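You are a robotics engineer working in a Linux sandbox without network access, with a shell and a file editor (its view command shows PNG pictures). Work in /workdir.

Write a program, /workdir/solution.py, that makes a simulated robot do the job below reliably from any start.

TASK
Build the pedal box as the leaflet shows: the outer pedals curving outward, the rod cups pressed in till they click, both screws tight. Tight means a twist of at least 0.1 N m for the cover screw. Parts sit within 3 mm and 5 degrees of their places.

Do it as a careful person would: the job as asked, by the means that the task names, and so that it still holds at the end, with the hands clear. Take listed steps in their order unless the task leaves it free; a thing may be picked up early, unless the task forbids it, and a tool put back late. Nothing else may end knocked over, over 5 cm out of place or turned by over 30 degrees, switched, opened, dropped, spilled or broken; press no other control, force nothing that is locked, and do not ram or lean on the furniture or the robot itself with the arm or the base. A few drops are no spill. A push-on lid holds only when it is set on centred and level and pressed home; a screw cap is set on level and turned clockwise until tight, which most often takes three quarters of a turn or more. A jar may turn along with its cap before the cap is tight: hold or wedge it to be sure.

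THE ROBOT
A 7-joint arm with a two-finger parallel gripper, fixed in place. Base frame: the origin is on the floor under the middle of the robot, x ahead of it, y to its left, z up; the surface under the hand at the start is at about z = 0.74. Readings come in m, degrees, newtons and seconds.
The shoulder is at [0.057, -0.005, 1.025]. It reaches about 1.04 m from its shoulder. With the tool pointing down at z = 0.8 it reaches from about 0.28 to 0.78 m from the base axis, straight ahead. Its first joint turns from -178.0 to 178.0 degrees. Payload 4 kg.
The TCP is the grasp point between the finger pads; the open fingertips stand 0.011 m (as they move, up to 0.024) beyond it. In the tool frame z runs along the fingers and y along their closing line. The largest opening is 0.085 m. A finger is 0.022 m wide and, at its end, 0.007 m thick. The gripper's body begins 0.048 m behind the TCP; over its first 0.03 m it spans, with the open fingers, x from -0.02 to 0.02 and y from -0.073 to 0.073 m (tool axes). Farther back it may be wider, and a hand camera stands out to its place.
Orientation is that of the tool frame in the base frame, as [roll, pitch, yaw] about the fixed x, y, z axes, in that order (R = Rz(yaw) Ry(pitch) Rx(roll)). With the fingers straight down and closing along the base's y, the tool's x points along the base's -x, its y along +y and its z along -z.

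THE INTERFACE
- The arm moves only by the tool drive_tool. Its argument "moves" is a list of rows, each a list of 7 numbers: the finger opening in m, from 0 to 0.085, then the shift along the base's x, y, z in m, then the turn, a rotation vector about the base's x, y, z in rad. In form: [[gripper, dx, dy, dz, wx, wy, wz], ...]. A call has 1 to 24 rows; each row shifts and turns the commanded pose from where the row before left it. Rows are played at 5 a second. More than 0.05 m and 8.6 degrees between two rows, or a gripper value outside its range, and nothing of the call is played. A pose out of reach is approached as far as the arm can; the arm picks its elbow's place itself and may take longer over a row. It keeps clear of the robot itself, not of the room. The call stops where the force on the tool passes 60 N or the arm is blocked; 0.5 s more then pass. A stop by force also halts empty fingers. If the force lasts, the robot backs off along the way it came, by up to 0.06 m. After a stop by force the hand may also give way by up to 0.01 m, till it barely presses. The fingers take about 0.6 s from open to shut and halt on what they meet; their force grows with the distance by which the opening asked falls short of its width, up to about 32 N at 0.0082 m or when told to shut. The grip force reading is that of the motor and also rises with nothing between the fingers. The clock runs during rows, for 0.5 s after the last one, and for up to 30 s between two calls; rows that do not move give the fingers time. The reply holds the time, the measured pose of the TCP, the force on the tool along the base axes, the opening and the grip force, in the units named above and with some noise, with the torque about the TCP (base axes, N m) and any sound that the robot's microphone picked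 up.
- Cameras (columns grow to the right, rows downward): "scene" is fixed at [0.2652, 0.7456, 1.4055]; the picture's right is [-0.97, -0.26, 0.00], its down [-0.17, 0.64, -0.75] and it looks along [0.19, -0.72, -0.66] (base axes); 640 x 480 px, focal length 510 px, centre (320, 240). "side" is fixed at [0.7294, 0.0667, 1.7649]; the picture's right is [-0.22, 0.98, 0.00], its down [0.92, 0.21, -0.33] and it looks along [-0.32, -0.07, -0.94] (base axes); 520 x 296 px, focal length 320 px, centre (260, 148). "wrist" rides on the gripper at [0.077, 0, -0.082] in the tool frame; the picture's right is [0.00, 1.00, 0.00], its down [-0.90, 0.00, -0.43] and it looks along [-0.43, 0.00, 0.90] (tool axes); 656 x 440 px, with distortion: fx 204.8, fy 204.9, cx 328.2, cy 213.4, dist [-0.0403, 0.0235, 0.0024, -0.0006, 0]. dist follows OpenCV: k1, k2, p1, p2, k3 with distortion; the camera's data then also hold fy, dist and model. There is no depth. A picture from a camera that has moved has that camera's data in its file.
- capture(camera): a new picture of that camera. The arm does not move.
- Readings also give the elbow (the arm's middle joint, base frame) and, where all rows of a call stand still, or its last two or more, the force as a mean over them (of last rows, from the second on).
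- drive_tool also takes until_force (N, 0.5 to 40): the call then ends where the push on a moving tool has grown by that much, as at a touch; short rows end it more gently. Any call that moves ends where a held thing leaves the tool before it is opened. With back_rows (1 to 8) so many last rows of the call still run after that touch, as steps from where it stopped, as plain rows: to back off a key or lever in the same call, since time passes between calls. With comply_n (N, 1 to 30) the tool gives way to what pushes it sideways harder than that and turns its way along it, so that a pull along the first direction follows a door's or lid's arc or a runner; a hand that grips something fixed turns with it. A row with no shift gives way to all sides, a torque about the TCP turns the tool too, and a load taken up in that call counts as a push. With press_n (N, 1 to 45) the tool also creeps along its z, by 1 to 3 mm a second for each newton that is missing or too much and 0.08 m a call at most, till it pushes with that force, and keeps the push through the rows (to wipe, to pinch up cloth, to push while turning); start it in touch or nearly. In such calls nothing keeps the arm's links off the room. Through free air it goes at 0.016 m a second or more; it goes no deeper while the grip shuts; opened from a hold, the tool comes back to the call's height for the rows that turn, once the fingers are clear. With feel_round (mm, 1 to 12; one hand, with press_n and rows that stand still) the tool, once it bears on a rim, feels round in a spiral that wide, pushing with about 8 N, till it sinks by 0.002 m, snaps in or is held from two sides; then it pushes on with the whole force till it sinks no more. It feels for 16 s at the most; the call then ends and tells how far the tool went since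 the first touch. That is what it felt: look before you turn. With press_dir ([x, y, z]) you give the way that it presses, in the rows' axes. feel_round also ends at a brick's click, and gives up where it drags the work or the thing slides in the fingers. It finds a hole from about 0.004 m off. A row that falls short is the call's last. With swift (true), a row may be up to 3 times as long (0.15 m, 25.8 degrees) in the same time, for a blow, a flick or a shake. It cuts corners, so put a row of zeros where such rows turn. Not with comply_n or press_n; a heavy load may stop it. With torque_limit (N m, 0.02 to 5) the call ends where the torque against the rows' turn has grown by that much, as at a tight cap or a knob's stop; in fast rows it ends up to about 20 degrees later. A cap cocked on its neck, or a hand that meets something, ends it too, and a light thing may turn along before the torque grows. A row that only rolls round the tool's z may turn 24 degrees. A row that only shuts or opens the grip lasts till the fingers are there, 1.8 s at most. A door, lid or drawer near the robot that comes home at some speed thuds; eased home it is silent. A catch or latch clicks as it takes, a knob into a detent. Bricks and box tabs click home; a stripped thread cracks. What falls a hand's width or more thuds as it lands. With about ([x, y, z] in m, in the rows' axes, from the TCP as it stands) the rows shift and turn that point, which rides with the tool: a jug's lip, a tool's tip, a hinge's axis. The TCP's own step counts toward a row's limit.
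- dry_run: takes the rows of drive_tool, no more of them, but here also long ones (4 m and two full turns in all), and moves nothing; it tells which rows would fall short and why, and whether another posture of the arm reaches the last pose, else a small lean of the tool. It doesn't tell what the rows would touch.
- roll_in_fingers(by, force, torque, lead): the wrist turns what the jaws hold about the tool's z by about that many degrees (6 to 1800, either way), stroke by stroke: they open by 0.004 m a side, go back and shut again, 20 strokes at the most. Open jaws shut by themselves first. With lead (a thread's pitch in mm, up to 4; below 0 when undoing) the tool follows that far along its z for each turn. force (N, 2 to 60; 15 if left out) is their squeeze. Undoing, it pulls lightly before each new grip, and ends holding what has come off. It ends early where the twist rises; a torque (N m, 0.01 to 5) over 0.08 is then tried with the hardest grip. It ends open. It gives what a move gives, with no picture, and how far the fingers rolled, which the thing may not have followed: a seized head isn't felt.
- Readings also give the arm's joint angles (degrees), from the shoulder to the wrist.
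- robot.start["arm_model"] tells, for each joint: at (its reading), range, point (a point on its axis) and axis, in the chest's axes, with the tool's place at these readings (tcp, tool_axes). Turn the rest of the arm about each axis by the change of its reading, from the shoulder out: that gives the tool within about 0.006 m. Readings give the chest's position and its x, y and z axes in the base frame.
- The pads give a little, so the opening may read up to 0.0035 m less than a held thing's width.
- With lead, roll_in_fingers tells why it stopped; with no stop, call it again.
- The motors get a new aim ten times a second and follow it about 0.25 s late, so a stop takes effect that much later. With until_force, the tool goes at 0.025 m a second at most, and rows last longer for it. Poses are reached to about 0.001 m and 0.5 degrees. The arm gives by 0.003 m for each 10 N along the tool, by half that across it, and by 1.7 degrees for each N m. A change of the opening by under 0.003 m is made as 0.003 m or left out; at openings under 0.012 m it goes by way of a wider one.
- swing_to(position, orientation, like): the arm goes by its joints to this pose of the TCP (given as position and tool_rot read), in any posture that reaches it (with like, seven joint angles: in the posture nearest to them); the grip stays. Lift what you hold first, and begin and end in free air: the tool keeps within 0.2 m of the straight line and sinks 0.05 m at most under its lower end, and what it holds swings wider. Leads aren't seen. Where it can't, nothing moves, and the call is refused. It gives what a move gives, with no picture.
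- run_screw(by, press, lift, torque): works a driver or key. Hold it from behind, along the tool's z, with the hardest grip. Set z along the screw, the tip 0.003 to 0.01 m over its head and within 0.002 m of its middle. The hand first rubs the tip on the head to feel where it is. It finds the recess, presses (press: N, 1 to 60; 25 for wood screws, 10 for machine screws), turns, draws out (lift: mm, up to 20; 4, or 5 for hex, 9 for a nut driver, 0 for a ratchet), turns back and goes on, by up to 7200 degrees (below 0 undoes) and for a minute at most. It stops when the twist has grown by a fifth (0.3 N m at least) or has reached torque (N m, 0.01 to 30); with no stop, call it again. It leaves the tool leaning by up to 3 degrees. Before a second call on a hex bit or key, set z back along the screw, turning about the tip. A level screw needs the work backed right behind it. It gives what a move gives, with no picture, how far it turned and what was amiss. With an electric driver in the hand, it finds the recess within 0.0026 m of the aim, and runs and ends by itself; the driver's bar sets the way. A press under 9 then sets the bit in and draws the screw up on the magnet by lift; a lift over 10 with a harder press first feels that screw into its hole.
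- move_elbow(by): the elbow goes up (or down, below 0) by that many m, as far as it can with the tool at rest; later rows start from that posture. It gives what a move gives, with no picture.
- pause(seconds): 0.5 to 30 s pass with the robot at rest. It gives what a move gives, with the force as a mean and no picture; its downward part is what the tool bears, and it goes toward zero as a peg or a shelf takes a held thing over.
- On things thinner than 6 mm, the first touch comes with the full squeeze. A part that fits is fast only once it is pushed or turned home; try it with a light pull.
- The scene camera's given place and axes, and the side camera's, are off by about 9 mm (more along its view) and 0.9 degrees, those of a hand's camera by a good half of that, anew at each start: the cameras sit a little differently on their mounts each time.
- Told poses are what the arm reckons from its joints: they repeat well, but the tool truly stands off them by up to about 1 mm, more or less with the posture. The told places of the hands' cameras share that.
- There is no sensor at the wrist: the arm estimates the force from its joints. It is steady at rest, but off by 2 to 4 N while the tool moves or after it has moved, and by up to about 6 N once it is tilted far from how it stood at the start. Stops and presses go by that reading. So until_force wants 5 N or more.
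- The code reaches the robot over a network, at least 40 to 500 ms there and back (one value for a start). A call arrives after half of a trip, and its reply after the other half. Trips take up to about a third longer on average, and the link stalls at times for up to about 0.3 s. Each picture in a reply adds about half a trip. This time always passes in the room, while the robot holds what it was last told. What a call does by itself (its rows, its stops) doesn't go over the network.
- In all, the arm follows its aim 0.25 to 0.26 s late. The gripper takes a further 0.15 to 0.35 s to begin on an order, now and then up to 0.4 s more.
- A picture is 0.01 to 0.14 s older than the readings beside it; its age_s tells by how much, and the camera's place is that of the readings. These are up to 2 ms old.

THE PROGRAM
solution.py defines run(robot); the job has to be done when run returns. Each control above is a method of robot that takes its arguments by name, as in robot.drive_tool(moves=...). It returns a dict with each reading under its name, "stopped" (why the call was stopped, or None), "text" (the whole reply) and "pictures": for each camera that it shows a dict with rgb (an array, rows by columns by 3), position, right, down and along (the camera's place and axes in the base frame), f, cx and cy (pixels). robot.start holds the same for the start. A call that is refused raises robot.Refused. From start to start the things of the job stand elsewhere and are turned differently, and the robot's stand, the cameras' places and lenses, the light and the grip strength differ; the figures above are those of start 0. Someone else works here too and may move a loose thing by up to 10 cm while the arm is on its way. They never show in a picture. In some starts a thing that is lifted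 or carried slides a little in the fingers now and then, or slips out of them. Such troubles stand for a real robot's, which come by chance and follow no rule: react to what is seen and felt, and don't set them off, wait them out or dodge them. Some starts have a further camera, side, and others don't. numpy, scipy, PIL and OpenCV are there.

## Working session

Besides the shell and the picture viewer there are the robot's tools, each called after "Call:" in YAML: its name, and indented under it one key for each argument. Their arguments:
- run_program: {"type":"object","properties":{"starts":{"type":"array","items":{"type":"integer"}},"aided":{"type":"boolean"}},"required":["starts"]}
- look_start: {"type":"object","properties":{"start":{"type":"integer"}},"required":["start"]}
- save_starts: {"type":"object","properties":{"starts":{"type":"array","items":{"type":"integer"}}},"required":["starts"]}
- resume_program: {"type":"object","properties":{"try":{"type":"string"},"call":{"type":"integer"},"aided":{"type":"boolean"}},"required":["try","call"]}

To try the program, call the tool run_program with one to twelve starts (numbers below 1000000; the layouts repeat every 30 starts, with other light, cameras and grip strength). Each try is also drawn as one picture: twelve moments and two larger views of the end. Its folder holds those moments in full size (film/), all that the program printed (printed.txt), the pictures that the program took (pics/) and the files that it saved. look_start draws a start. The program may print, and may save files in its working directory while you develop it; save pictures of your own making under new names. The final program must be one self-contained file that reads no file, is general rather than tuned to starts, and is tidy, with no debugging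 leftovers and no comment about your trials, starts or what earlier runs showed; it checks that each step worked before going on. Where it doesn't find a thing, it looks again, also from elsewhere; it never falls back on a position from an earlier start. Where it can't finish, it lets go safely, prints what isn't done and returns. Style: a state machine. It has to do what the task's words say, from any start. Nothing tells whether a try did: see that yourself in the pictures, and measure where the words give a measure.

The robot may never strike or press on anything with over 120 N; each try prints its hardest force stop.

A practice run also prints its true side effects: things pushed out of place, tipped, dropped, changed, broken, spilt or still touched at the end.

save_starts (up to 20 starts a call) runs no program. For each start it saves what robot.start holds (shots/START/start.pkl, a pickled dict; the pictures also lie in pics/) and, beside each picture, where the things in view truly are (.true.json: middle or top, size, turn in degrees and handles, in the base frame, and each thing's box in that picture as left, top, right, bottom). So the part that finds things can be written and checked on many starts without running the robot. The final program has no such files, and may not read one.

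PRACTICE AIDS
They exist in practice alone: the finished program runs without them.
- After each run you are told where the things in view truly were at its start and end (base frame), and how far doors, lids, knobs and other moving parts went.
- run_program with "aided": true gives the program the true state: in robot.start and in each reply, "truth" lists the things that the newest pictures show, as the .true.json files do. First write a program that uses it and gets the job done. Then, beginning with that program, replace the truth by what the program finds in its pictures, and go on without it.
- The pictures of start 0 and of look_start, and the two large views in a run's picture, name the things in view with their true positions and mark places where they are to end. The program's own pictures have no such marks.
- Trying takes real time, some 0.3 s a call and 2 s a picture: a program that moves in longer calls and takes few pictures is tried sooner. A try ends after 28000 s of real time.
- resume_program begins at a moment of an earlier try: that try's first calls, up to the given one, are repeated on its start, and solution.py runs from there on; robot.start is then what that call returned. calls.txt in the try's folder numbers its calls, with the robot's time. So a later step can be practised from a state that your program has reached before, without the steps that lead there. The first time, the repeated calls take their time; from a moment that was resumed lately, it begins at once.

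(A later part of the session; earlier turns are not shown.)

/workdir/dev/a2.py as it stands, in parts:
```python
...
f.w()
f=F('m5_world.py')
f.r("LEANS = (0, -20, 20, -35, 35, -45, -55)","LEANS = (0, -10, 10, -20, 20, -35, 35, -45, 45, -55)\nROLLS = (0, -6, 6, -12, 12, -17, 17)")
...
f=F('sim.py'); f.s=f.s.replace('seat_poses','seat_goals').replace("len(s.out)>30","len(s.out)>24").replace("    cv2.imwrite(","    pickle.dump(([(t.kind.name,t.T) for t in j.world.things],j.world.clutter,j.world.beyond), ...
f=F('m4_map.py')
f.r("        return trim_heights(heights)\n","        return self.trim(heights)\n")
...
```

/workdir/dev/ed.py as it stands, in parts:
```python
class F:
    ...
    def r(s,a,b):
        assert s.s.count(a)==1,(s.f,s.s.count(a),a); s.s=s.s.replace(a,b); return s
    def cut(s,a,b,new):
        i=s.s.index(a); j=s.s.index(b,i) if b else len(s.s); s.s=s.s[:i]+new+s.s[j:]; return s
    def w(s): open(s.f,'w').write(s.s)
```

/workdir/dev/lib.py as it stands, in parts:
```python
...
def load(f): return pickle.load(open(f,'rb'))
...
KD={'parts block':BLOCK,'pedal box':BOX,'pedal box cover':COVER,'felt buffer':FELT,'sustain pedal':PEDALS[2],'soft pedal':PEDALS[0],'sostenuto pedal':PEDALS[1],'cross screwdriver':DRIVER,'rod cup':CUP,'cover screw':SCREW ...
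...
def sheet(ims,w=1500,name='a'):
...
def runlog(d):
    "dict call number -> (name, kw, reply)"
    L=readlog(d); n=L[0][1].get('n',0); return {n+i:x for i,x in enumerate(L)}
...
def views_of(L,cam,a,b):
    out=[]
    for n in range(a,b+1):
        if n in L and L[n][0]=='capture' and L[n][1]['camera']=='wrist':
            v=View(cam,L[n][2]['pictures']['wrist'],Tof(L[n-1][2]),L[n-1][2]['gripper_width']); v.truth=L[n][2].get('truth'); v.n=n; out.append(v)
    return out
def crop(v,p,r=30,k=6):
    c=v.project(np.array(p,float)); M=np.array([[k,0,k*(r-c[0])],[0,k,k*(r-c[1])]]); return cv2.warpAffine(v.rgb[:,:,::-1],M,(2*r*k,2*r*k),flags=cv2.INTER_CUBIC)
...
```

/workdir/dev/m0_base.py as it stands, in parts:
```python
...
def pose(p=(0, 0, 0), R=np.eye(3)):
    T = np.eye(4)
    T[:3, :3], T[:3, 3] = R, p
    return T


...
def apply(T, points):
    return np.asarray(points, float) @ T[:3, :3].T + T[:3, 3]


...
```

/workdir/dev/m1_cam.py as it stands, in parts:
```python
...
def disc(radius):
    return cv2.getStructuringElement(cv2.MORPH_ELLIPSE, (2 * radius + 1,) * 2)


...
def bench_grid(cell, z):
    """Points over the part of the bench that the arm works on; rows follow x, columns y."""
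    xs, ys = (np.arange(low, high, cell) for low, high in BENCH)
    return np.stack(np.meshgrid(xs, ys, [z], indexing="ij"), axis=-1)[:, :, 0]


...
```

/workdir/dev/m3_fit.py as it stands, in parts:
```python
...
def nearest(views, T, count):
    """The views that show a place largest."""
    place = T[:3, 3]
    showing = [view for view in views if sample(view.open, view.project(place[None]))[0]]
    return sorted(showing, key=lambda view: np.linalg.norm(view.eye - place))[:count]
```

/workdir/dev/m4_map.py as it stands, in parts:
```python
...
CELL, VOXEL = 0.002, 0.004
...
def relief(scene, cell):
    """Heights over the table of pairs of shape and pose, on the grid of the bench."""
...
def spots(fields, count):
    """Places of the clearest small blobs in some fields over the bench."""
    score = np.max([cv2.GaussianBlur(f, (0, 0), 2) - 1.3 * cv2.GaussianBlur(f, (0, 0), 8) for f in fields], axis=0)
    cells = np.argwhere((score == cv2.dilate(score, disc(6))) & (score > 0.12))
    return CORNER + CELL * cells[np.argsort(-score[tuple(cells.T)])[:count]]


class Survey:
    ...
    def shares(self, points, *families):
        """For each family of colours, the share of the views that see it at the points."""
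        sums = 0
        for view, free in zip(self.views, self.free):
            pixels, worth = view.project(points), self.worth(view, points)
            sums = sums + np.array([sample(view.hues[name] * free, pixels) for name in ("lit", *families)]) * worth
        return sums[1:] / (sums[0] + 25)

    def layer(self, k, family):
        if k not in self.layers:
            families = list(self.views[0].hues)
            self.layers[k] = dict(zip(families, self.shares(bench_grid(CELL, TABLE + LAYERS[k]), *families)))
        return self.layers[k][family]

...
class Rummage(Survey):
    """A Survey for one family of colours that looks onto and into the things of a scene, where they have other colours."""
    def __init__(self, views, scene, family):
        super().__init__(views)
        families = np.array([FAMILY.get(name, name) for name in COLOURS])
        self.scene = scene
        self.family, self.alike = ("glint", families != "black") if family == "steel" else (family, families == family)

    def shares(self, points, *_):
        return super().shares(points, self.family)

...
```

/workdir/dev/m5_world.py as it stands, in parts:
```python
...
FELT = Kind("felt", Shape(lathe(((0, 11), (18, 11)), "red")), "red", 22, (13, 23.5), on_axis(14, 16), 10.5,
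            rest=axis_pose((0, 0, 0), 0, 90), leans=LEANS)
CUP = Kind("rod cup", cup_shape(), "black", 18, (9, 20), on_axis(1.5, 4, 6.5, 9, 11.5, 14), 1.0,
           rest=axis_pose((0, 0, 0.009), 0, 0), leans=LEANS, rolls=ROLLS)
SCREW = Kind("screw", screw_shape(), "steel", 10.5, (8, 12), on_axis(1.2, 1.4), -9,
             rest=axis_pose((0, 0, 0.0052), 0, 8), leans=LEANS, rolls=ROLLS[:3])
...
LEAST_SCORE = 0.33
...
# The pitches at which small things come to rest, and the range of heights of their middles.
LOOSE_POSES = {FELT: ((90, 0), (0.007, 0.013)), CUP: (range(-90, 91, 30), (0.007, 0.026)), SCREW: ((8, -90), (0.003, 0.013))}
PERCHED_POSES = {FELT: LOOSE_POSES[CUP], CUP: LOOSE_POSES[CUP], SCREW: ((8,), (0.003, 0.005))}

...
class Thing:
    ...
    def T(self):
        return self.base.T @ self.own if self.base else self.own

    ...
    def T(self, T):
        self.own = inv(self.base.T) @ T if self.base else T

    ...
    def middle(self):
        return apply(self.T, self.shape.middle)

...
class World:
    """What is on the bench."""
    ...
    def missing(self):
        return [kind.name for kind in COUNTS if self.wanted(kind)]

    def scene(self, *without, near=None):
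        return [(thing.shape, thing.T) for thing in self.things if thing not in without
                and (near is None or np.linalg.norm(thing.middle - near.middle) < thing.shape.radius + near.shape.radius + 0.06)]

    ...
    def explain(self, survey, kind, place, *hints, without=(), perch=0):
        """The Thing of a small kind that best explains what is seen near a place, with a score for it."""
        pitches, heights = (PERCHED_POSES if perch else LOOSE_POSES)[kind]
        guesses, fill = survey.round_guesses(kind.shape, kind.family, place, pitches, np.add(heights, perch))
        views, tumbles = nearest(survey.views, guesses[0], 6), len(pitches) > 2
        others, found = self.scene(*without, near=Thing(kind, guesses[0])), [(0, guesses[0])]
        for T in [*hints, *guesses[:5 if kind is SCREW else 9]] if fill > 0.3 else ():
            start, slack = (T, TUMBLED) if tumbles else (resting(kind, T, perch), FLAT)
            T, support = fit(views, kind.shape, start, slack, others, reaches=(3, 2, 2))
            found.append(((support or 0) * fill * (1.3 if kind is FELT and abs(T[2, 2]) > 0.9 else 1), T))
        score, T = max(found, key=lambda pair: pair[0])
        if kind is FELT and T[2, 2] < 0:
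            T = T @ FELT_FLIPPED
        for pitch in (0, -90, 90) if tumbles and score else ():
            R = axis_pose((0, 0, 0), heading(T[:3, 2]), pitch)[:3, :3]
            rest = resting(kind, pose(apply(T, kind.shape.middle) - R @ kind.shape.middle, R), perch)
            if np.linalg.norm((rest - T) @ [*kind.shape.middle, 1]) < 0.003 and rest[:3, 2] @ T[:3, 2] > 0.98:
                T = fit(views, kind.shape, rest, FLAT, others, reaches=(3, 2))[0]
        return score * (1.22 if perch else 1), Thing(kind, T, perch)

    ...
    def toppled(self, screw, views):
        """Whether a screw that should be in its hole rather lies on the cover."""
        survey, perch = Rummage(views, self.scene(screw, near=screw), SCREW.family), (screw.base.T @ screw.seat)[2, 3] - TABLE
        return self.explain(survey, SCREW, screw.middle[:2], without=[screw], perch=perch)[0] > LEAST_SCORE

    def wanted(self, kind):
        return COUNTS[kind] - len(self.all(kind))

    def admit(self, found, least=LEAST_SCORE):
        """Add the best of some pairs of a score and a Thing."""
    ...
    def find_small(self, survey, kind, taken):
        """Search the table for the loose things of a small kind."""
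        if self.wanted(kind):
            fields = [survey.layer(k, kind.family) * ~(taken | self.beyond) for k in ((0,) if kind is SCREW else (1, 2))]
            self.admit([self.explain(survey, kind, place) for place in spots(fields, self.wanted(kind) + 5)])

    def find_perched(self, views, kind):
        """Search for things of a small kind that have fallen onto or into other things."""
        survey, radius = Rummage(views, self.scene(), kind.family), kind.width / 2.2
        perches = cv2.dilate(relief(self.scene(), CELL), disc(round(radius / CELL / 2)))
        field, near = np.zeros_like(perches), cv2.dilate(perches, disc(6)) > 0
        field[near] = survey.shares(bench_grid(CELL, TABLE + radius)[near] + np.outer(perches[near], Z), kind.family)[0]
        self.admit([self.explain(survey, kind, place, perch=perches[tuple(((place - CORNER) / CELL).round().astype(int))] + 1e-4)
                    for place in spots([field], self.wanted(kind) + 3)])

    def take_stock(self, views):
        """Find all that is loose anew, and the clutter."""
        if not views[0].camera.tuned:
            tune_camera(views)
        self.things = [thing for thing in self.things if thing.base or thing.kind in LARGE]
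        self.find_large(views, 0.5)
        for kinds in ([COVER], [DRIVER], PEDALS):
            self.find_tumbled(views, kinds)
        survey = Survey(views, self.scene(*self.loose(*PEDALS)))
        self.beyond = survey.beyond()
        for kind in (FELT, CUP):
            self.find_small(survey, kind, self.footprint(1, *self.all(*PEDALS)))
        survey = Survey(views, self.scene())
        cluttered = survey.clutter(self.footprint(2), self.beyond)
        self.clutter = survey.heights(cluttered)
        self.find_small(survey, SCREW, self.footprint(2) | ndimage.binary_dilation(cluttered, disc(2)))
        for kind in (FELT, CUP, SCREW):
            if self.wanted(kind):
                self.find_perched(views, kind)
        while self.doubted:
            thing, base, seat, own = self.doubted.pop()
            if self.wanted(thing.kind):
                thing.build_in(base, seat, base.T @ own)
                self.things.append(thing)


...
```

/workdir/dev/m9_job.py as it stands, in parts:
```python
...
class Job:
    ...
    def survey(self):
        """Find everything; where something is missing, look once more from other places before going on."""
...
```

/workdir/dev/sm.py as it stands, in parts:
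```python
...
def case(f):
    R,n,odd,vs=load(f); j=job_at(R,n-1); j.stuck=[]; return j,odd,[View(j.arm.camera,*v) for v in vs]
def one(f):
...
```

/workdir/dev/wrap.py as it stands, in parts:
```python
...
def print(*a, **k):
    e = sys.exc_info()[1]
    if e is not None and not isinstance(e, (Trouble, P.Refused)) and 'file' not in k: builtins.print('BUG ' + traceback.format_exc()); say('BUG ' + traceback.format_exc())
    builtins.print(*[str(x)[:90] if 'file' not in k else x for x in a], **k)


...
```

```bash
cd /workdir/dev; cat m1_cam.py | sed -n 1,124p; cat m3_fit.py | sed -n 1,100p
```

```text
# ---------------------------------------------------------------- pictures

class Camera:
    """What is known of the hand's camera: the error of its told place, and the table's hue as it sees it."""

    def __init__(self):
        self.correction = np.eye(4)
        self.hue, self.tuned = None, False


class View:
    """A picture of the hand's camera, with where the tool stood and how wide the fingers were."""

    def __init__(self, camera, data, tool, opening):
        self.camera, self.tool, self.opening = camera, tool, opening
        self.rgb = np.asarray(data["rgb"], np.uint8)
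        self.size = self.rgb.shape[:2]
        self.focal = np.array([data["f"], data.get("fy", data["f"])], float)
        self.centre = np.array([data["cx"], data["cy"]], float) - 0.5
        self.dist = np.array(data.get("dist", np.zeros(5)), float)
        axes = Rotation.from_matrix(np.array([data["right"], data["down"], data["along"]]).T).as_matrix()
        self.told = pose(data["position"], axes)

    @property
    def T(self):
        return self.told @ self.camera.correction

    @property
    def eye(self):
        return self.T[:3, 3]

    def project(self, points):
        local = apply(inv(self.T), points)
        depth = np.maximum(local[..., 2], 1e-4)
        x, y = local[..., 0] / depth, local[..., 1] / depth
        k1, k2, p1, p2, k3 = self.dist
        xx, yy = np.minimum(x * x, 3.0), np.minimum(y * y, 3.0)
        xy, r2 = np.clip(x * y, -3.0, 3.0), np.minimum(xx + yy, 4.0)
        radial = 1 + r2 * (k1 + r2 * (k2 + r2 * k3))
        u = x * radial + 2 * p1 * xy + p2 * (r2 + 2 * xx)
        v = y * radial + p1 * (r2 + 2 * yy) + 2 * p2 * xy
        return np.stack([u, v], axis=-1) * self.focal + self.centre

    def outline(self, shape, T):
        """Mask of the pixels that a shape covers."""
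        mask = np.zeros(self.size, np.uint8)
        for solid in shape.solids:
            corners = apply(T, solid.corners)
            if apply(inv(self.T), corners)[:, 2].min() > 0.004:
                pixels = np.clip(self.project(corners), -2000, 2000)
                cv2.fillConvexPoly(mask, cv2.convexHull((pixels * 16).round().astype(np.int32)), 1, shift=4)
        return mask

    @cached_property
    def open(self):
        """1 where neither the hand nor the picture's rim is in the way."""
        hand = self.outline(hand_shape(round(self.opening * 1000)), self.tool)
        hand[0] = hand[-self.size[0] // 7:] = hand[:, [0, -1]] = 1
        return 1 - cv2.dilate(hand, disc(4))

    def without(self, shape, T):
        """This view with the pixels of a shape left out."""
        view = copy.copy(self)
        view.open = self.open * (1 - cv2.dilate(self.outline(shape, T), disc(3)))
        return view

    def bench_colours(self):
        """Colours of the pixels that look toward the bench."""
        pixels = self.project(bench_grid(0.006, TABLE)).reshape(-1, 2)
        colours = sample(self.rgb, pixels)[sample(self.open, pixels) > 0].astype(float)
        return colours[(colours.min(axis=1) > 55) & (colours.max(axis=1) < 250)]

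    @cached_property
    def table_colour(self):
        colours = self.bench_colours() / self.camera.hue
        levels = colours[np.ptp(colours, axis=1) < 0.06 * colours[:, 1], 1]
        return self.camera.hue * (densest(np.log(levels)[:, None], 0.12)[0] if len(levels) > 20 else 140)

    @cached_property
    def tones(self):
        """The picture in multiples of the table's colour."""
        return self.rgb / self.table_colour.astype(np.float32)

    @cached_property
    def hues(self):
        """A mask of 0 or 255 for each family of colours."""
        r, g, b = cv2.GaussianBlur(self.tones, (0, 0), 0.6).transpose(2, 0, 1) + 0.01
        plain = np.maximum(np.abs(r - g), np.abs(b - g))
        speck = np.abs(g * 100 / (cv2.medianBlur(np.minimum(g * 100, 255).astype(np.uint8), 25) + 0.5) - 1) > 0.13
        masks = {"table": (plain < 0.075 * g) & (g > 0.58) & (g < 1.25), "black": (g < 0.55) & (plain < 0.12),
                 "red": r > 1.8 * g, "warm": (r > 1.45 * b) & (r > g) & (r < 1.8 * g) & (r > 0.5),
                 "green": (g > 1.2 * r) & (g > b), "pale": (r > 1.065 * b) & (g > 0.5) | (g > 1.5),
                 "lit": (g < 1.25) | (r > 1.45 * b)}
        masks["brass"] = masks["warm"] & ((r > 2.3 * b) | (g > 1.25))
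        masks["steel"] = masks["pale"] | speck & (r > 1.02 * b)
        masks["glint"] = cv2.morphologyEx(g, cv2.MORPH_TOPHAT, np.ones((45, 45))) > 0.17
        return {hue: mask * self.open * np.uint8(255) for hue, mask in masks.items()}


def disc(radius):
    return cv2.getStructuringElement(cv2.MORPH_ELLIPSE, (2 * radius + 1,) * 2)


def sample(image, pixels):
    """Values of an image at fractional pixels; zero outside."""
    flat = np.clip(pixels, -9, 9999).reshape(-1, 2).astype(np.float32)
    if not len(flat):
        return np.zeros(pixels.shape[:-1] + image.shape[2:], image.dtype)
    values = cv2.remap(image, np.resize(flat, (-(-len(flat) // 256), 256, 2)), None, cv2.INTER_LINEAR)
    return values.reshape((-1,) + image.shape[2:])[:len(flat)].reshape(pixels.shape[:-1] + image.shape[2:])


def bench_grid(cell, z):
    """Points over the part of the bench that the arm works on; rows follow x, columns y."""
    xs, ys = (np.arange(low, high, cell) for low, high in BENCH)
    return np.stack(np.meshgrid(xs, ys, [z], indexing="ij"), axis=-1)[:, :, 0]


def densest(logs, width):
    """The most frequent value among rows of logarithms."""
    tries = logs[::max(1, len(logs) // 200)]
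    middle = max(tries, key=lambda row: (np.abs(logs - row).max(axis=1) < width).sum())
    return np.exp(logs[np.abs(logs - middle).max(axis=1) < width].mean(axis=0))


# ---------------------------------------------------------------- fitting shapes to pictures

FLAT = (0.02, 0.02, 0, 0, 0, 0.3)
TUMBLED = (0.005, 0.005, 0.003, 0.3, 0.3, 0.3)
TONE_TABLE = np.array(list(TONES.values()))


def trace(scene, eye, rays):
    """Distance and colour of what the rays meet first among pairs of shape and pose."""
    depth, colour = np.full(len(rays), np.inf), np.zeros(len(rays), int)
    for shape, T in scene:
        shape.cast(T, eye, rays, depth, colour)
    return depth, colour


class Edges:
    """The borders between colours that a shape should show in a view."""

    def __init__(self, view, shape, T, others):
        self.view = view
        points, along, first, second, length = shape.edge_points
        look = apply(inv(T), view.eye) - points
        front, other = (first * look).sum(axis=1) > 0, (second * look).sum(axis=1) > 0
        keep = (front != other) | (front & ((first * second).sum(axis=1) < 0.5))
        keep[keep] = sample(view.open, view.project(apply(T, points[keep]))) > 0
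        points, along, length = points[keep], along[keep] @ T[:3, :3].T, length[keep, 0]
        rays = apply(T, points) - view.eye
        distance = np.linalg.norm(rays, axis=1)
        across = np.cross(rays / distance[:, None], along) + 1e-9
        nudges = np.array([-1.6, -0.15, 0.15, 1.6])[:, None, None] / view.focal[0]
        depth, colour = (v.reshape(4, -1) for v in trace(
            [(shape, T), *others], view.eye, unit(unit(rays) + nudges * unit(across)).reshape(-1, 3)))
        keep = (colour[0] == colour[1]) & (colour[1] != colour[2]) & (colour[2] == colour[3])
        keep &= depth[1:3].max(axis=0) > distance - 0.0015
        self.points, self.colours = points[keep], colour[1:3, keep]
        self.weight = (length * np.linalg.norm(across, axis=1) * view.focal[0] / distance)[keep]
        world = apply(T, self.points)
        pixels = view.project(world)
        tangent = unit(view.project(world + 1e-4 * along[keep]) - pixels + 1e-12)
        self.normal = tangent[:, ::-1] * (-1, 1)
        self.normal *= np.sign(((view.project(world + 1e-4 * across[keep]) - pixels) * self.normal).sum(axis=1))[:, None]

    def search(self, T, reach):
        """Look up to `reach` pixels across each border for the step between its two colours."""
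        pixels = self.view.project(apply(T, self.points))
        offsets = np.arange(-reach - 1, reach + 1.1, 0.5)
        lines = pixels[:, None] + offsets[:, None] * self.normal[:, None]
        tones = sample(self.view.tones, lines)
        change = TONE_TABLE[self.colours[1]] - TONE_TABLE[self.colours[0]]
        change = unit(change - 0.75 * change.mean(axis=1, keepdims=True))
        rise = np.einsum("nkc,nc->nk", tones[:, 2:] - tones[:, :-2], change)
        rise *= sample(self.view.open, lines[:, 1:-1])
        peaks = (rise[:, 1:-1] >= rise[:, :-2]) & (rise[:, 1:-1] > rise[:, 2:])
        best = np.argmax(peaks * rise[:, 1:-1] * np.exp(-(offsets[2:-2] / (reach + 1)) ** 2), axis=1)
        rows = np.arange(len(best))
        a, b, c = (rise[rows, best + k] for k in range(3))
        self.found = peaks[rows, best] & (b > np.where(np.isin(self.colours, (0, COLOURS.index("steel"))).all(axis=0), 0.014, 0.05))
        offset = offsets[best + 2] + 0.25 * (c - a) / np.maximum(2 * b - a - c, 1e-6) * self.found
        self.target = (pixels * self.normal).sum(axis=1) + offset

    def misses(self, world):
        return (self.view.project(world) * self.normal).sum(axis=-1) - self.target


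def borders_of(views, body, T, others):
    """The Edges of pairs of shape and pose that make up one body at T, with their points in the body's frame."""
    borders, scene = [], [(shape, T @ offset) for shape, offset in body]
    for view, (k, (shape, offset)) in itertools.product(views, enumerate(body)):
        edges = Edges(view, *scene[k], [*scene[:k], *scene[k + 1:], *others])
        edges.points = apply(offset, edges.points)
        borders += [edges] * bool(len(edges.points))
    return borders


def fit(views, shape, T, slack=FLAT, others=(), axes=np.eye(3), reaches=(6, 3, 2), riders=()):
    """Move a shape and its `riders` till their borders lie on those in the pictures. `slack` tells how far it may be
    off along and about `axes`. Gives the pose and the share of the borders that were found there, or None if too
    few are in view."""
    basis = np.kron(np.eye(2), axes) * slack
    start, middle, state = T, apply(T, shape.middle), np.zeros(6)
    for reach in reaches:
        borders = borders_of(views, [(shape, np.eye(4)), *riders], T, others)
        weight = np.concatenate([edges.weight for edges in borders] + [[]])
        if weight.sum() < 12:
            return T, None
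        weight *= min(1, 40 / weight.sum())
        for _ in range(2):
            misses, slopes = [], []
            for edges in borders:
                edges.search(T, reach)
                world = apply(T, edges.points)
                miss = edges.misses(world + 1e-5 * np.eye(4)[:, None, 1:])
                gradient = (miss[1:] - miss[0]).T / 1e-5
                misses.append(miss[0])
                slopes.append(np.c_[gradient, np.cross(world - middle, gradient)] @ basis)
            found = np.concatenate([edges.found for edges in borders])
            misses, slopes, step = np.concatenate(misses), np.concatenate(slopes), np.zeros(6)
            for scale in np.geomspace(reach / 2, reach / 6, 6):
```

```bash
cd /workdir/dev; cat lib.py; cat ed.py; cat t.py; ls ../tmp/sm_*; nproc
```

```text
import os
os.environ['OMP_NUM_THREADS']=os.environ['OPENBLAS_NUM_THREADS']='1'
import sys,pickle,glob,time
D=os.path.dirname(os.path.abspath(__file__))
for f in sorted(glob.glob(D+'/m[0-9]*_*.py')): exec(compile(open(f).read(),f,'exec'))
exec(open(D+'/ex.py').read()); cv2.setNumThreads(0)
np.set_printoptions(precision=4,suppress=True,linewidth=160)
def load(f): return pickle.load(open(f,'rb'))
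def readlog(d):
    out=[]
    with open(glob.glob(f'{D}/../runs/{d}')[-1]+'/log.pkl','rb') as f:
        while True:
            try: out.append(pickle.load(f))
            except Exception: return out
def survey(st,cal=True):
    cam=Camera(); f=f'{D}/../runs/020_start{st}/survey.pkl'
    if os.path.exists(f): s,rs=load(f)
    else:
        L=readlog(f'02[12]_start{st}'); s=L[0][2]; rs=[dict(r,arm=L[i-1][2]) for i,(n,k,r) in enumerate(L) if n=='capture']
    V=[View(cam,r['pictures']['wrist'],Tof(r['arm']),r['arm']['gripper_width']) for r in rs]
    f=f'{D}/../tmp/cal{st}.pkl'
    if cal and os.path.exists(f): cam.correction,cam.hue=load(f); cam.tuned=True
    truth={}
    for r in rs:
        for t in r['truth']: truth[(t['name'],tuple(t['centre']))]=t
    return s,cam,V,list(truth.values())
KN={k.name:k for k in COUNTS}
def world_of(st):
    th,cl,be=load(f'{D}/../tmp/world{st}.pkl'); w=World(); w.things=[Thing(KN[n],T) for n,T in th]; w.clutter,w.beyond=cl,be; return w
def pmap(f,xs):
    import multiprocessing as mp
    with mp.get_context('fork').Pool(2) as p:
        for r in p.imap(f,xs): print(r,flush=True)
def hmap(w,txt=''):
    H=np.maximum(w.clutter,relief(w.scene(),CELL)); im=cv2.applyColorMap((np.sqrt(H/.28)*255).astype(np.uint8),cv2.COLORMAP_TURBO); im[w.beyond&(H==0)]=90
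    im=im.copy(); cv2.putText(im,str(txt),(5,25),0,.8,(255,255,255),2); return im
def tpose(t):
    T=flat_pose(*t['centre'][:2],t['yaw']); n=t['name']
    if n=='pedal box': return T@pose((0,-.02,0))
    if n.endswith('pedal'): return T@pose(({'sustain':-.0055,'soft':.0055,'sostenuto':0}[n.split()[0]],.05,0))
    if 'driver' in n: return lying(apply(T,[.101,0,.0066]),t['yaw'],3.2)
    return T
KD={'parts block':BLOCK,'pedal box':BOX,'pedal box cover':COVER,'felt buffer':FELT,'sustain pedal':PEDALS[2],'soft pedal':PEDALS[0],'sostenuto pedal':PEDALS[1],'cross screwdriver':DRIVER,'rod cup':CUP,'cover screw':SCREW}
SH={k:v.shape for k,v in KD.items() if v not in (CUP,SCREW)}
def draw(v,scene,k=3,crop=True,pad=12):
    im=cv2.resize(v.rgb[:,:,::-1],None,fx=k,fy=k,interpolation=cv2.INTER_CUBIC); P=[]
    for i,(sh,T) in enumerate(scene):
        e=Edges(v,sh,T,scene[:i]+scene[i+1:])
        if not len(e.points): continue
        e.search(T,2); px=v.project(apply(T,e.points)); m=e.misses(apply(T,e.points))
        if i==0: P=px
        for p,f,d in zip(px,e.found,m): cv2.circle(im,tuple(((p+.5)*k-.5).round().astype(int).tolist()),1 if k>3 else 0,(0,255,0) if f and abs(d)<1 else (255,0,255),-1)
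    if crop and len(P):
        a=np.maximum(0,(P.min(0)-pad)*k).astype(int); b=((P.max(0)+pad)*k).astype(int); im=im[a[1]:b[1],a[0]:b[0]]
    return im
def sheet(ims,w=1500,name='a'):
    rows=[[]]
    for im in ims:
        if rows[-1] and sum(i.shape[1]+2 for i in rows[-1])+im.shape[1]>w: rows.append([])
        rows[-1].append(im[:,:w])
    out=[]
    for r in rows:
        h=max(i.shape[0] for i in r); r=np.hstack([cv2.copyMakeBorder(i,0,h-i.shape[0]+2,0,2,0) for i in r]); out.append(cv2.copyMakeBorder(r,0,0,0,max(0,w+4-r.shape[1]),0)[:,:w+4])
    cv2.imwrite(f'{D}/../tmp/{name}.png',np.vstack(out))
def diff(T,T0): return np.round((T[:3,3]-T0[:3,3])*1000,1),np.round(np.degrees(turn_between(T0,T)),1)
def cam21():
    x,Mt=load(f'{D}/../runs/004_start21/he.pkl'); cam=Camera(); cam.correction=twist_pose(x); cam.mount=Mt; cam.hue=np.array([.865,1,1.105]); return cam
def vload(f,cam):
    r=load(f'{D}/../runs/{f}.pkl'); return View(cam,r['pictures']['wrist'],r['arm']['gripper_width'])

def compare(w,truth):
    out=[]
    for n,k in KD.items():
        ts=[t for t in truth if t['name']==n]
        for th in w.all(k):
            if k.round and k is not DRIVER: d=min((th.middle-t['centre'] for t in ts),key=np.linalg.norm)
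            else: d=th.T[:3,3]-tpose(ts[0])[:3,3]
            if k is FELT and abs(th.T[2,2])<.9: out.append('felt lying')
            if np.linalg.norm(d[:2])>(.005 if k in (BLOCK,DRIVER) else .003): out.append(f'{k.name} {np.round(d*1000).astype(int).tolist()}')
    return out,w.missing()

import io,zlib
def runlog(d):
    "dict call number -> (name, kw, reply)"
    L=readlog(d); n=L[0][1].get('n',0); return {n+i:x for i,x in enumerate(L)}
def job_at(d,call):
    ns=dict(globals()); exec(open(D+'/wrap.py').read(),ns); ns['P']=None; cs=[]
    with open(glob.glob(f'{D}/../runs/{d}')[-1]+'/check.pkl','rb') as f:
        while True:
            try: cs.append(pickle.load(f))
            except EOFError: break
    n,name,b=[c for c in cs if c[0]<=call][-1]
    return ns['Up'](io.BytesIO(zlib.decompress(b))).load()[0]
def views_of(L,cam,a,b):
    out=[]
    for n in range(a,b+1):
        if n in L and L[n][0]=='capture' and L[n][1]['camera']=='wrist':
            v=View(cam,L[n][2]['pictures']['wrist'],Tof(L[n-1][2]),L[n-1][2]['gripper_width']); v.truth=L[n][2].get('truth'); v.n=n; out.append(v)
    return out
def crop(v,p,r=30,k=6):
    c=v.project(np.array(p,float)); M=np.array([[k,0,k*(r-c[0])],[0,k,k*(r-c[1])]]); return cv2.warpAffine(v.rgb[:,:,::-1],M,(2*r*k,2*r*k),flags=cv2.INTER_CUBIC)
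def over(v,sh,T,r=30,k=6,others=()):
    p=apply(T,sh.middle); im=crop(v,p,r,k); c=v.project(p); im=(255*(im/255.)**.6).astype(np.uint8)
    e=Edges(v,sh,T,list(others))
    if len(e.points):
        e.search(T,2); m=e.misses(apply(T,e.points))
        for q,f,d in zip(v.project(apply(T,e.points)),e.found,m): cv2.circle(im,tuple(((q-c+r)*k).round().astype(int).tolist()),1,(0,255,0) if f and abs(d)<1 else (255,0,255),-1)
    cv2.putText(im,str(getattr(v,'n','')),(3,14),0,.5,(0,255,255)); return im
def calls(L,a,b):
    for n in range(a,b+1):
        if n in L:
            nm,kw,r=L[n]
            if isinstance(r,str) or nm=='capture': print(n,nm); continue
            o={k:v for k,v in kw.items() if k not in('moves','like','orientation','position','about','press_dir')}
            print(n,nm[:5],o,r['position'],r['tool_rot'],'F',r['ft_force'],'M',r['torque'][2],'w',r['gripper_width'],(r['stopped'] or '')[:45])
class F:
    def __init__(s,f): s.f=f; s.s=open(f).read()
    def r(s,a,b):
        assert s.s.count(a)==1,(s.f,s.s.count(a),a); s.s=s.s.replace(a,b); return s
    def cut(s,a,b,new):
        i=s.s.index(a); j=s.s.index(b,i) if b else len(s.s); s.s=s.s[:i]+new+s.s[j:]; return s
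    def w(s): open(s.f,'w').write(s.s)
from lib import *
import lib
def one(st):
    mode=sys.argv[1]; lib.DEBUG=[]
    s,cam,V,truth=survey(st,cal=mode!='cal'); w=world_of(st) if mode=='small' else World(); t0=time.time()
    w.take_stock(V)
    pickle.dump((cam.correction,cam.hue),open(f'../tmp/cal{st}.pkl','wb'))
    pickle.dump(([(t.kind.name,t.T) for t in w.things],w.clutter,w.beyond),open(f'../tmp/world{st}.pkl','wb'))
    o=''
    for k in (FELT,CUP,SCREW):
        ts=[t['centre'] for t in truth if KD.get(t['name']) is k]; c=[(sc,[np.linalg.norm(m-t) for t in ts]) for n,sc,m in lib.DEBUG if n==k.name]
        o+=f" {min(max([sc for sc,d in c if d[i]<.008]+[0]) for i in range(len(ts))):.2f}/{max([sc for sc,d in c if min(d)>.014]+[0]):.2f}"
    c=compare(w,truth)
    return f'{st} {time.time()-t0:.0f}s{o} {c if c[0] or c[1] else ""}'
sts=[int(a) for a in sys.argv[2:]] or range(30)
pmap(one,sts)
for k in range(2): sheet([cv2.resize(hmap(world_of(st),st),None,fx=.95,fy=.95) for st in range(15*k,15*k+15)],1620,'ab'[k])
../tmp/sm_029_5_432.pkl
../tmp/sm_032_23_191.pkl
../tmp/sm_034_132_215.pkl
../tmp/sm_034_136_306.pkl
../tmp/sm_034_138_1065.pkl
../tmp/sm_034_138_1141.pkl
../tmp/sm_038_152_149.pkl
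../tmp/sm_038_152_239.pkl
../tmp/sm_038_153_1154.pkl
../tmp/sm_038_153_1214.pkl
../tmp/sm_038_153_145.pkl
../tmp/sm_038_153_735.pkl
../tmp/sm_038_154_149.pkl
../tmp/sm_038_154_468.pkl
../tmp/sm_038_155_1183.pkl
../tmp/sm_038_155_1243.pkl
../tmp/sm_038_155_1362.pkl
../tmp/sm_038_155_1422.pkl
../tmp/sm_038_155_609.pkl
../tmp/sm_038_155_749.pkl
../tmp/sm_038_156_144.pkl
../tmp/sm_038_156_980.pkl
../tmp/sm_038_157_1222.pkl
../tmp/sm_038_157_1682.pkl
../tmp/sm_038_157_1742.pkl
../tmp/sm_038_157_1863.pkl
../tmp/sm_038_157_1923.pkl
../tmp/sm_038_157_204.pkl
../tmp/sm_038_157_362.pkl
2
```

```bash
cd /workdir/dev; cp -r /workdir/dev /workdir/tmp/dev_1115 2>/dev/null; cat > e.py <<'EOF'
from ed import F
f=F('m5_world.py')
f.r('SCREW: ((8, -90), (0.003, 0.013))}','SCREW: ((8, -90, 90), (0.003, 0.014))}')
f.r('PERCHED_POSES = {FELT: LOOSE_POSES[CUP], CUP: LOOSE_POSES[CUP], SCREW: ((8,), (0.003, 0.005))}','PERCHED_POSES = {**LOOSE_POSES, FELT: LOOSE_POSES[CUP]}')
f.r('len(pitches) > 2','len(pitches) > 3')
f.r('''        return self.explain(survey, SCREW, screw.middle[:2], without=[screw], perch=perch)[0] > LEAST_SCORE
''','''        score, found = self.explain(survey, SCREW, screw.middle[:2], without=[screw], perch=perch)
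        return score > LEAST_SCORE and abs(found.T[2, 2]) < 0.9
''')
f.r('((0,) if kind is SCREW else (1, 2))','(0 if kind is SCREW else 1, 2)')
f.cut('        field, near = np.zeros_like(perches)','        self.admit([self.explain(survey, kind, place, perch','''        fields, near = np.zeros((2, *perches.shape), np.float32), cv2.dilate(perches, disc(6)) > 0
        for field, height in zip(fields, (radius, 0.022) if kind is SCREW else (radius,)):
            field[near] = survey.shares(bench_grid(CELL, TABLE + height)[near] + np.outer(perches[near], Z), kind.family)[0]
''')
f.r('for place in spots([field], self.wanted(kind) + 3)','for place in spots(fields, self.wanted(kind) + 3)')
f.w()
F('m4_map.py').r('("glint", families != "black")','("glint", ~np.isin(families, ("black", "green")))').w()
F('m1_cam.py').r('cv2.morphologyEx(g, cv2.MORPH_TOPHAT','cv2.morphologyEx(r, cv2.MORPH_TOPHAT').w()
EOF
python e.py && time python sm.py
```

```text
029_5_432 | rod cup z0.791 t64 s0.54 e1 t63 park2 ['screw']
032_23_191 | felt z0.759 t0 s1.08 e3 t5 park3 ['screw']
034_132_215 | felt z0.765 t0 s0.98 e1 t0 park0 
034_136_306 | felt z0.759 t0 s1.06 e2 t7 park6 
034_138_1065 | screw z0.816 t83 s0.00 MISS ['screw']
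034_138_1141 | screw z0.816 t83 s0.70 e2 t82 drag 
038_152_149 | felt z0.763 t117 s0.77 e1 t65 STUCK ['screw']
038_152_239 | felt z0.763 t117 s0.76 e3 t52 STUCK ['screw']
038_153_1154 | screw z0.824 t0 s0.44 e1 t0 park2 
038_153_1214 | screw z0.824 t0 s0.40 e1 t0 park2 ['screw']
038_153_145 | felt z0.805 t0 s1.07 e1 t0 park1 ['screw']
038_153_735 | rod cup z0.794 t0 s0.79 e0 t0 park3 ['screw']
038_154_149 | felt z0.765 t0 s0.83 e1 t0 STUCK ['screw']
038_154_468 | felt z0.765 t0 s0.99 e1 t0 STUCK 
038_155_1183 | screw z0.824 t0 s0.55 e1 t0 park2 
038_155_1243 | screw z0.824 t0 s0.51 e1 t0 park2 ['screw']
038_155_1362 | screw z0.824 t0 s0.60 e1 t0 park2 | screw z0.771 t82 s0.00 MISS ['screw']
038_155_1422 | screw z0.824 t0 s0.55 e1 t0 park2 | screw z0.771 t82 s0.00 MISS ['screw']
038_155_609 | rod cup z0.794 t0 s0.39 e5 t165 park6 ['screw']
038_155_749 | rod cup z0.774 t0 s0.81 e1 t0 park1 ['screw']
038_156_144 | felt z0.763 t117 s0.81 e5 t8 park7 ['screw']
038_156_980 | rod cup z0.808 t0 s0.78 e1 t0 park0 ['screw']
038_157_1222 | rod cup z0.794 t0 s0.60 e0 t0 park0 ['screw']
038_157_1682 | screw z0.771 t79 s0.00 MISS ['screw']
038_157_1742 | screw z0.771 t79 s0.38 e3 t82 drag 
038_157_1863 | screw z0.752 t0 s0.51 e0 t0 park1 | screw z0.771 t79 s0.00 MISS ['screw']
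038_157_1923 | screw z0.752 t0 s0.45 e1 t0 park1 | screw z0.771 t79 s0.00 MISS ['screw']
038_157_204 | felt z0.765 t0 s1.10 e2 t0 park7 
038_157_362 | felt z0.763 t63 s0.75 e4 t17 park3 ['screw']
real	2m29.640s
user	4m48.528s
sys	0m0.841s
```

```bash
cd /workdir/dev; grep -h "stock" ../runs/038_start152/trace.txt | cut -c1-200 | head -8; cat > x1.py <<'EOF'
from sm import *
import lib
for f in ['038_152_149','038_153_145','029_5_432']:
    j,odd,V=case(f'../tmp/sm_{f}.pkl'); w=j.world; lib.DEBUG=[]; 
    R,n,_,_=load(f'../tmp/sm_{f}.pkl'); L=runlog(R); VV=views_of(L,j.arm.camera,n-62,n)[-17:]
    ts={tuple(np.round(t['centre'],3)) for v in VV[1:] for t in v.truth if KD.get(t['name']) is SCREW}
    w.take_stock(V); print(f,len(V),ts,[(round(s,2),m.round(3).tolist()) for n_,s,m in lib.DEBUG if n_=='screw' and s>.15], w.missing())
EOF
python x1.py
```

```text
[56 84s] stock missing [] cpu 53
[149 261s] stock missing [] cpu 69
[239 410s] stock missing [] cpu 87
[1055 1825s] stock missing [] cpu 305
038_152_149 17 {(np.float64(0.761), np.float64(0.163), np.float64(0.744)), (np.float64(0.715), np.float64(-0.07), np.float64(0.744))} [(np.float32(0.17), [0.814, 0.196, 0.744]), (np.float32(0.17), [0.845, 0.571, 0.744]), (np.float32(0.15), [0.854, -0.387, 0.744])] ['screw']
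038_153_145 17 {(np.float64(0.617), np.float64(0.237), np.float64(0.744)), (np.float64(0.672), np.float64(-0.09), np.float64(0.744))} [(np.float32(0.19), [0.794, 0.628, 0.744]), (np.float32(0.18), [0.795, 0.571, 0.744]), (np.float32(0.17), [0.794, 0.68, 0.744]), (np.float32(0.21), [0.456, -0.214, 0.765])] ['screw']
029_5_432 17 {(np.float64(0.754), np.float64(0.045), np.float64(0.744)), (np.float64(0.691), np.float64(-0.098), np.float64(0.744))} [(np.float32(0.17), [0.811, -0.134, 0.744]), (np.float32(0.16), [0.846, -0.345, 0.744]), (np.float32(0.15), [0.816, -0.05, 0.744]), (np.float32(0.15), [0.813, -0.092, 0.744]), (np.float32(0.25), [0.66, 0.182, 0.765]), (np.float32(0.21), [0.477, -0.182, 0.759]), (np.float32(0.16), [0.462, -0.179, 0.759]), (np.float32(0.16), [0.716, 0.38, 0.77])] ['screw']
```

```bash
cd /workdir/dev; cat > e.py <<'EOF'
from ed import F
f=F('m5_world.py')
f.cut('''        if self.wanted(kind):
            fields = [survey.layer''','    def find_perched','''        for layers in ((0,), (2,)) if kind is SCREW else ((1, 2),):
            if self.wanted(kind):
                fields = [survey.layer(k, kind.family) * ~(taken | self.beyond) for k in layers]
                self.admit([self.explain(survey, kind, place) for place in spots(fields, self.wanted(kind) + 5)])

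''')
f.cut('        fields, near = np.zeros((2, *perches','    def take_stock','''        field, near, places = np.zeros_like(perches), cv2.dilate(perches, disc(6)) > 0, []
        for height in (radius, 0.022) if kind is SCREW else (radius,):
            field[near] = survey.shares(bench_grid(CELL, TABLE + height)[near] + np.outer(perches[near], Z), kind.family)[0]
            places += list(spots([field], self.wanted(kind) + 3))
        self.admit([self.explain(survey, kind, place, perch=perches[tuple(((place - CORNER) / CELL).round().astype(int))] + 1e-4)
                    for place in places])

''')
f.w()
EOF
python e.py && time python sm.py
```

```text
029_5_432 | rod cup z0.791 t64 s0.54 e1 t63 park2 
032_23_191 | felt z0.759 t0 s1.08 e3 t5 park3 
034_132_215 | felt z0.765 t0 s0.98 e1 t0 park0 
034_136_306 | felt z0.759 t0 s1.06 e2 t7 park6 
034_138_1065 | screw z0.816 t83 s0.00 MISS 
034_138_1141 | screw z0.816 t83 s0.70 e2 t82 park3 
038_152_149 | felt z0.763 t117 s0.77 e1 t65 STUCK 
038_152_239 | felt z0.763 t117 s0.76 e3 t52 STUCK 
038_153_1154 | screw z0.824 t0 s0.44 e1 t0 park2 
038_153_1214 | screw z0.824 t0 s0.40 e1 t0 park2 
038_153_145 | felt z0.805 t0 s1.07 e1 t0 park1 
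038_153_735 | rod cup z0.794 t0 s0.79 e0 t0 park3 
038_154_149 | felt z0.765 t0 s0.83 e1 t0 STUCK 
038_154_468 | felt z0.765 t0 s0.99 e1 t0 STUCK 
038_155_1183 | screw z0.824 t0 s0.55 e1 t0 park2 
038_155_1243 | screw z0.824 t0 s0.51 e1 t0 park2 
038_155_1362 | screw z0.824 t0 s0.60 e1 t0 park2 | screw z0.771 t82 s0.00 MISS ['screw']
038_155_1422 | screw z0.824 t0 s0.55 e1 t0 park2 | screw z0.771 t82 s0.00 MISS ['screw']
038_155_609 | rod cup z0.794 t0 s0.39 e5 t165 park6 
038_155_749 | rod cup z0.774 t0 s0.81 e1 t0 park1 
038_156_144 | felt z0.763 t117 s0.81 e5 t8 park7 
038_156_980 | rod cup z0.808 t0 s0.78 e1 t0 park0 
038_157_1222 | rod cup z0.794 t0 s0.60 e0 t0 park0 
038_157_1682 | screw z0.771 t79 s0.26 MISS ['screw']
038_157_1742 | screw z0.771 t79 s0.38 e3 t82 drag 
038_157_1863 | screw z0.752 t0 s0.51 e0 t0 park1 | screw z0.771 t79 s0.34 e4 t82 STUCK 
038_157_1923 | screw z0.752 t0 s0.45 e1 t0 park1 | screw z0.771 t79 s0.32 MISS 
038_157_204 | felt z0.765 t0 s1.10 e2 t0 park7 
038_157_362 | felt z0.763 t63 s0.75 e4 t17 park3 
real	2m35.719s
user	5m6.810s
sys	0m0.674s
```

```bash
cd /workdir/dev; cat > x1.py <<'EOF'
from sm import *
import lib
rows=[]
def go(f):
    j,odd,V=case(f'../tmp/sm_{f}.pkl'); w=j.world; lib.DEBUG=[]; nd=len(w.doubted)
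    w.take_stock(V); t=[t for t in odd if t['centre'][2]>.76 and t['tilt']>45][0]; p=np.array(t['centre'])
    print(f,nd,p,apply(inv(w.one(BOX).T),p),[(round(float(s),2),m.round(3).tolist()) for n_,s,m in lib.DEBUG if n_=='screw' and s>.2],[(bool(s.base),s.middle.round(3)) for s in w.all(SCREW)])
    ims=[]
    for v in nearest(V,pose(p),7):
        ims.append(crop(v,p,25,4))
    return ims
for f in ['034_138_1065','038_155_1362','038_157_1682','038_157_1923']: rows+=go(f)
sheet(rows,1420)
EOF
python x1.py
```

```text
034_138_1065 1 [0.504 0.182 0.816] [-0.1069  0.0019  0.076 ] [(0.67, [0.708, 0.023, 0.744]), (0.2, [0.795, 0.572, 0.744])] [(False, array([0.708, 0.023, 0.744])), (True, array([0.501, 0.191, 0.806]))]
038_155_1362 0 [0.64  0.141 0.771] [-0.0356  0.0648  0.031 ] [(0.6, [0.592, 0.162, 0.823]), (0.6, [0.592, 0.162, 0.823])] [(False, array([0.592, 0.162, 0.823]))]
038_157_1682 0 [0.599 0.229 0.771] [-0.0486  0.0837  0.031 ] [(0.55, [0.68, -0.043, 0.744]), (0.26, [0.6, 0.231, 0.768])] [(False, array([ 0.68 , -0.043,  0.744]))]
038_157_1923 0 [0.599 0.229 0.771] [-0.0488  0.0836  0.031 ] [(0.45, [0.459, 0.367, 0.752]), (0.44, [0.459, 0.367, 0.752]), (0.43, [0.533, 0.166, 0.829]), (0.32, [0.6, 0.229, 0.768])] [(False, array([0.459, 0.367, 0.752])), (False, array([0.533, 0.166, 0.829]))]
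```

View /workdir/tmp/a.png

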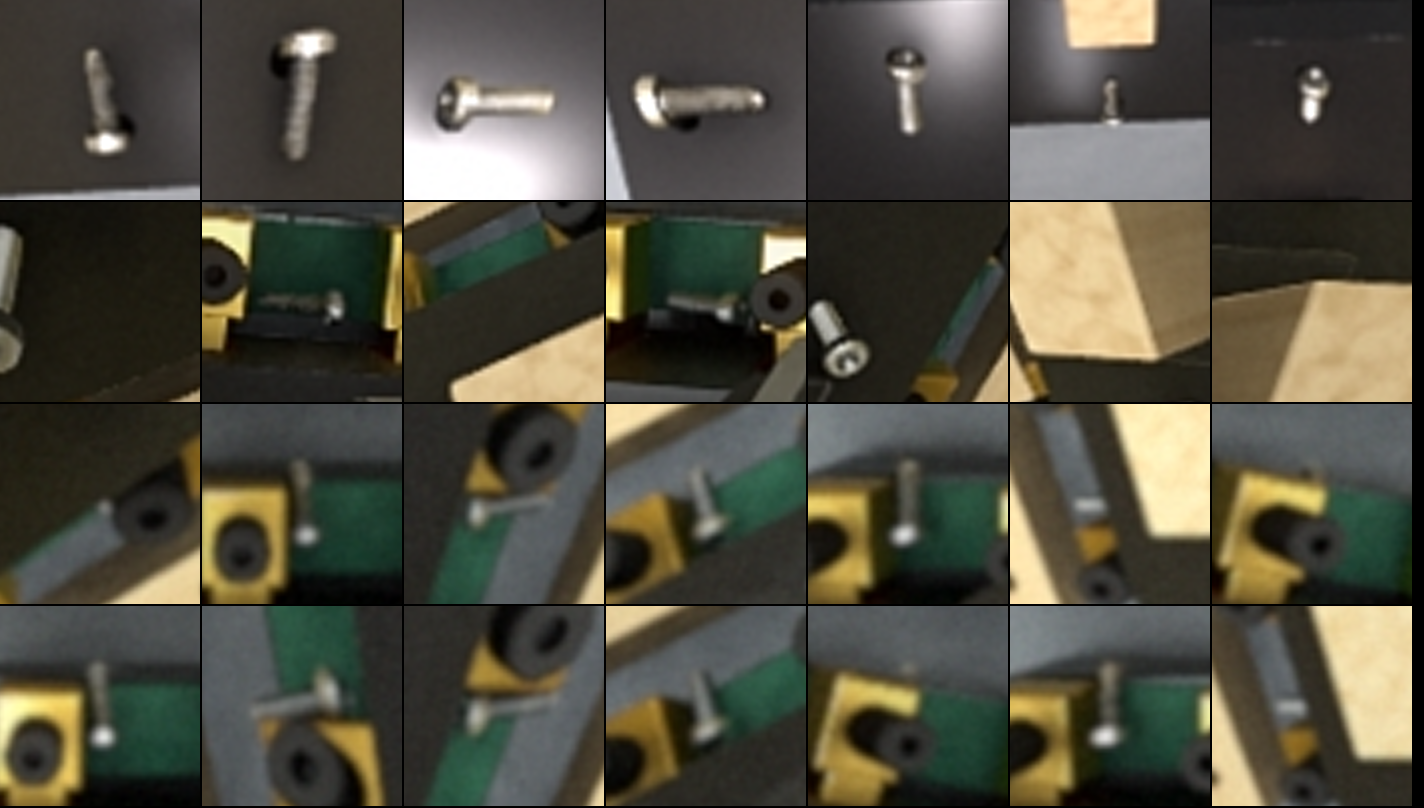

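```bash
cd /workdir/dev; cat > x1.py <<'EOF'
from sm import *
import lib
j,odd,V=case(f'../tmp/sm_034_138_1065.pkl'); w=j.world; lib.DEBUG=[]
print([(t.kind.name,bool(t.base),t.middle.round(3)) for t in w.things if t.kind is SCREW],[(d[0].kind.name,d[0].middle) for d in w.doubted])
o=World.find_perched
def fp(self,views,kind):
    print('perched',kind.name,self.wanted(kind)); return o(self,views,kind)
World.find_perched=fp
w.take_stock(V)
print([(round(float(s),2),m.round(3).tolist()) for n_,s,m in lib.DEBUG if n_=='screw'])
w.things=[t for t in w.things if not (t.kind is SCREW and t.base)]
survey=Rummage(V,w.scene(),'steel'); perches=cv2.dilate(relief(w.scene(),CELL),disc(1)); near=cv2.dilate(perches,disc(6))>0
field=np.zeros_like(perches); field[near]=survey.shares(bench_grid(CELL,TABLE+.0048)[near]+np.outer(perches[near],Z),'steel')[0]
print(spots([field],12)); c=((np.array([.504,.182])-CORNER)/CELL).round().astype(int); print(field[c[0]-4:c[0]+5,c[1]-6:c[1]+7].round(1)); print(perches[tuple(c)])
EOF
python x1.py
```

```text
[('screw', False, array([0.502, 0.191, 0.806])), ('screw', False, array([0.708, 0.023, 0.744]))] [('screw', array([0.5017, 0.1906, 0.8061]))]
perched screw 1
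[(0.67, [0.708, 0.023, 0.744]), (0.14, [0.416, 0.599, 0.744]), (0.08, [0.447, 0.055, 0.744]), (0.06, [0.446, 0.127, 0.744]), (0.0, [0.946, -0.168, 0.744]), (0.0, [0.466, 0.606, 0.744]), (0.0, [0.518, 0.604, 0.744]), (0.2, [0.795, 0.572, 0.744]), (0.18, [0.797, -0.395, 0.744]), (0.17, [0.795, 0.639, 0.744]), (0.12, [0.838, -0.386, 0.744]), (0.11, [0.894, -0.385, 0.744]), (0.0, [0.914, -0.376, 0.75]), (0.13, [0.449, 0.175, 0.815]), (0.11, [0.452, 0.115, 0.815]), (0.09, [0.521, -0.058, 0.815]), (0.07, [0.657, 0.261, 0.785]), (0.07, [0.471, -0.063, 0.815]), (0.07, [0.471, -0.063, 0.815]), (0.07, [0.68, 0.335, 0.77]), (0.06, [0.68, 0.341, 0.77])]
[[ 0.518 -0.058]
 [ 0.48  -0.058]
 [ 0.658  0.252]
 [ 0.67   0.338]
 [ 0.494  0.02 ]
 [ 0.504  0.192]
 [ 0.452  0.14 ]
 [ 0.676  0.248]
 [ 0.596  0.01 ]
 [ 0.594  0.142]
 [ 0.454  0.084]
 [ 0.452  0.174]]
[[0.2 0.2 0.2 0.2 0.2 0.2 0.2 0.2 0.2 0.3 0.3 0.3 0.3]
 [0.2 0.2 0.2 0.2 0.2 0.2 0.2 0.3 0.3 0.3 0.4 0.4 0.4]
 [0.2 0.2 0.2 0.2 0.3 0.3 0.3 0.3 0.4 0.4 0.5 0.8 0.7]
 [0.4 0.6 0.7 0.9 0.9 0.8 0.8 0.8 0.8 0.9 1.  1.1 1.2]
 [0.8 1.  1.2 1.2 1.2 1.2 1.1 1.1 1.1 1.2 1.4 1.4 1.3]
 [0.6 0.8 0.8 0.7 1.  1.  0.9 1.  0.9 0.9 0.9 1.1 1.2]
 [0.3 0.4 0.5 0.6 0.6 0.5 0.4 0.4 0.4 0.4 0.4 0.8 0.8]
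 [0.3 0.2 0.4 0.3 0.3 0.3 0.4 0.4 0.4 0.4 0.3 0.4 0.4]
 [0.2 0.3 0.3 0.3 0.3 0.3 0.3 0.3 0.3 0.2 0.3 0.3 0.3]]
0.07085118
```

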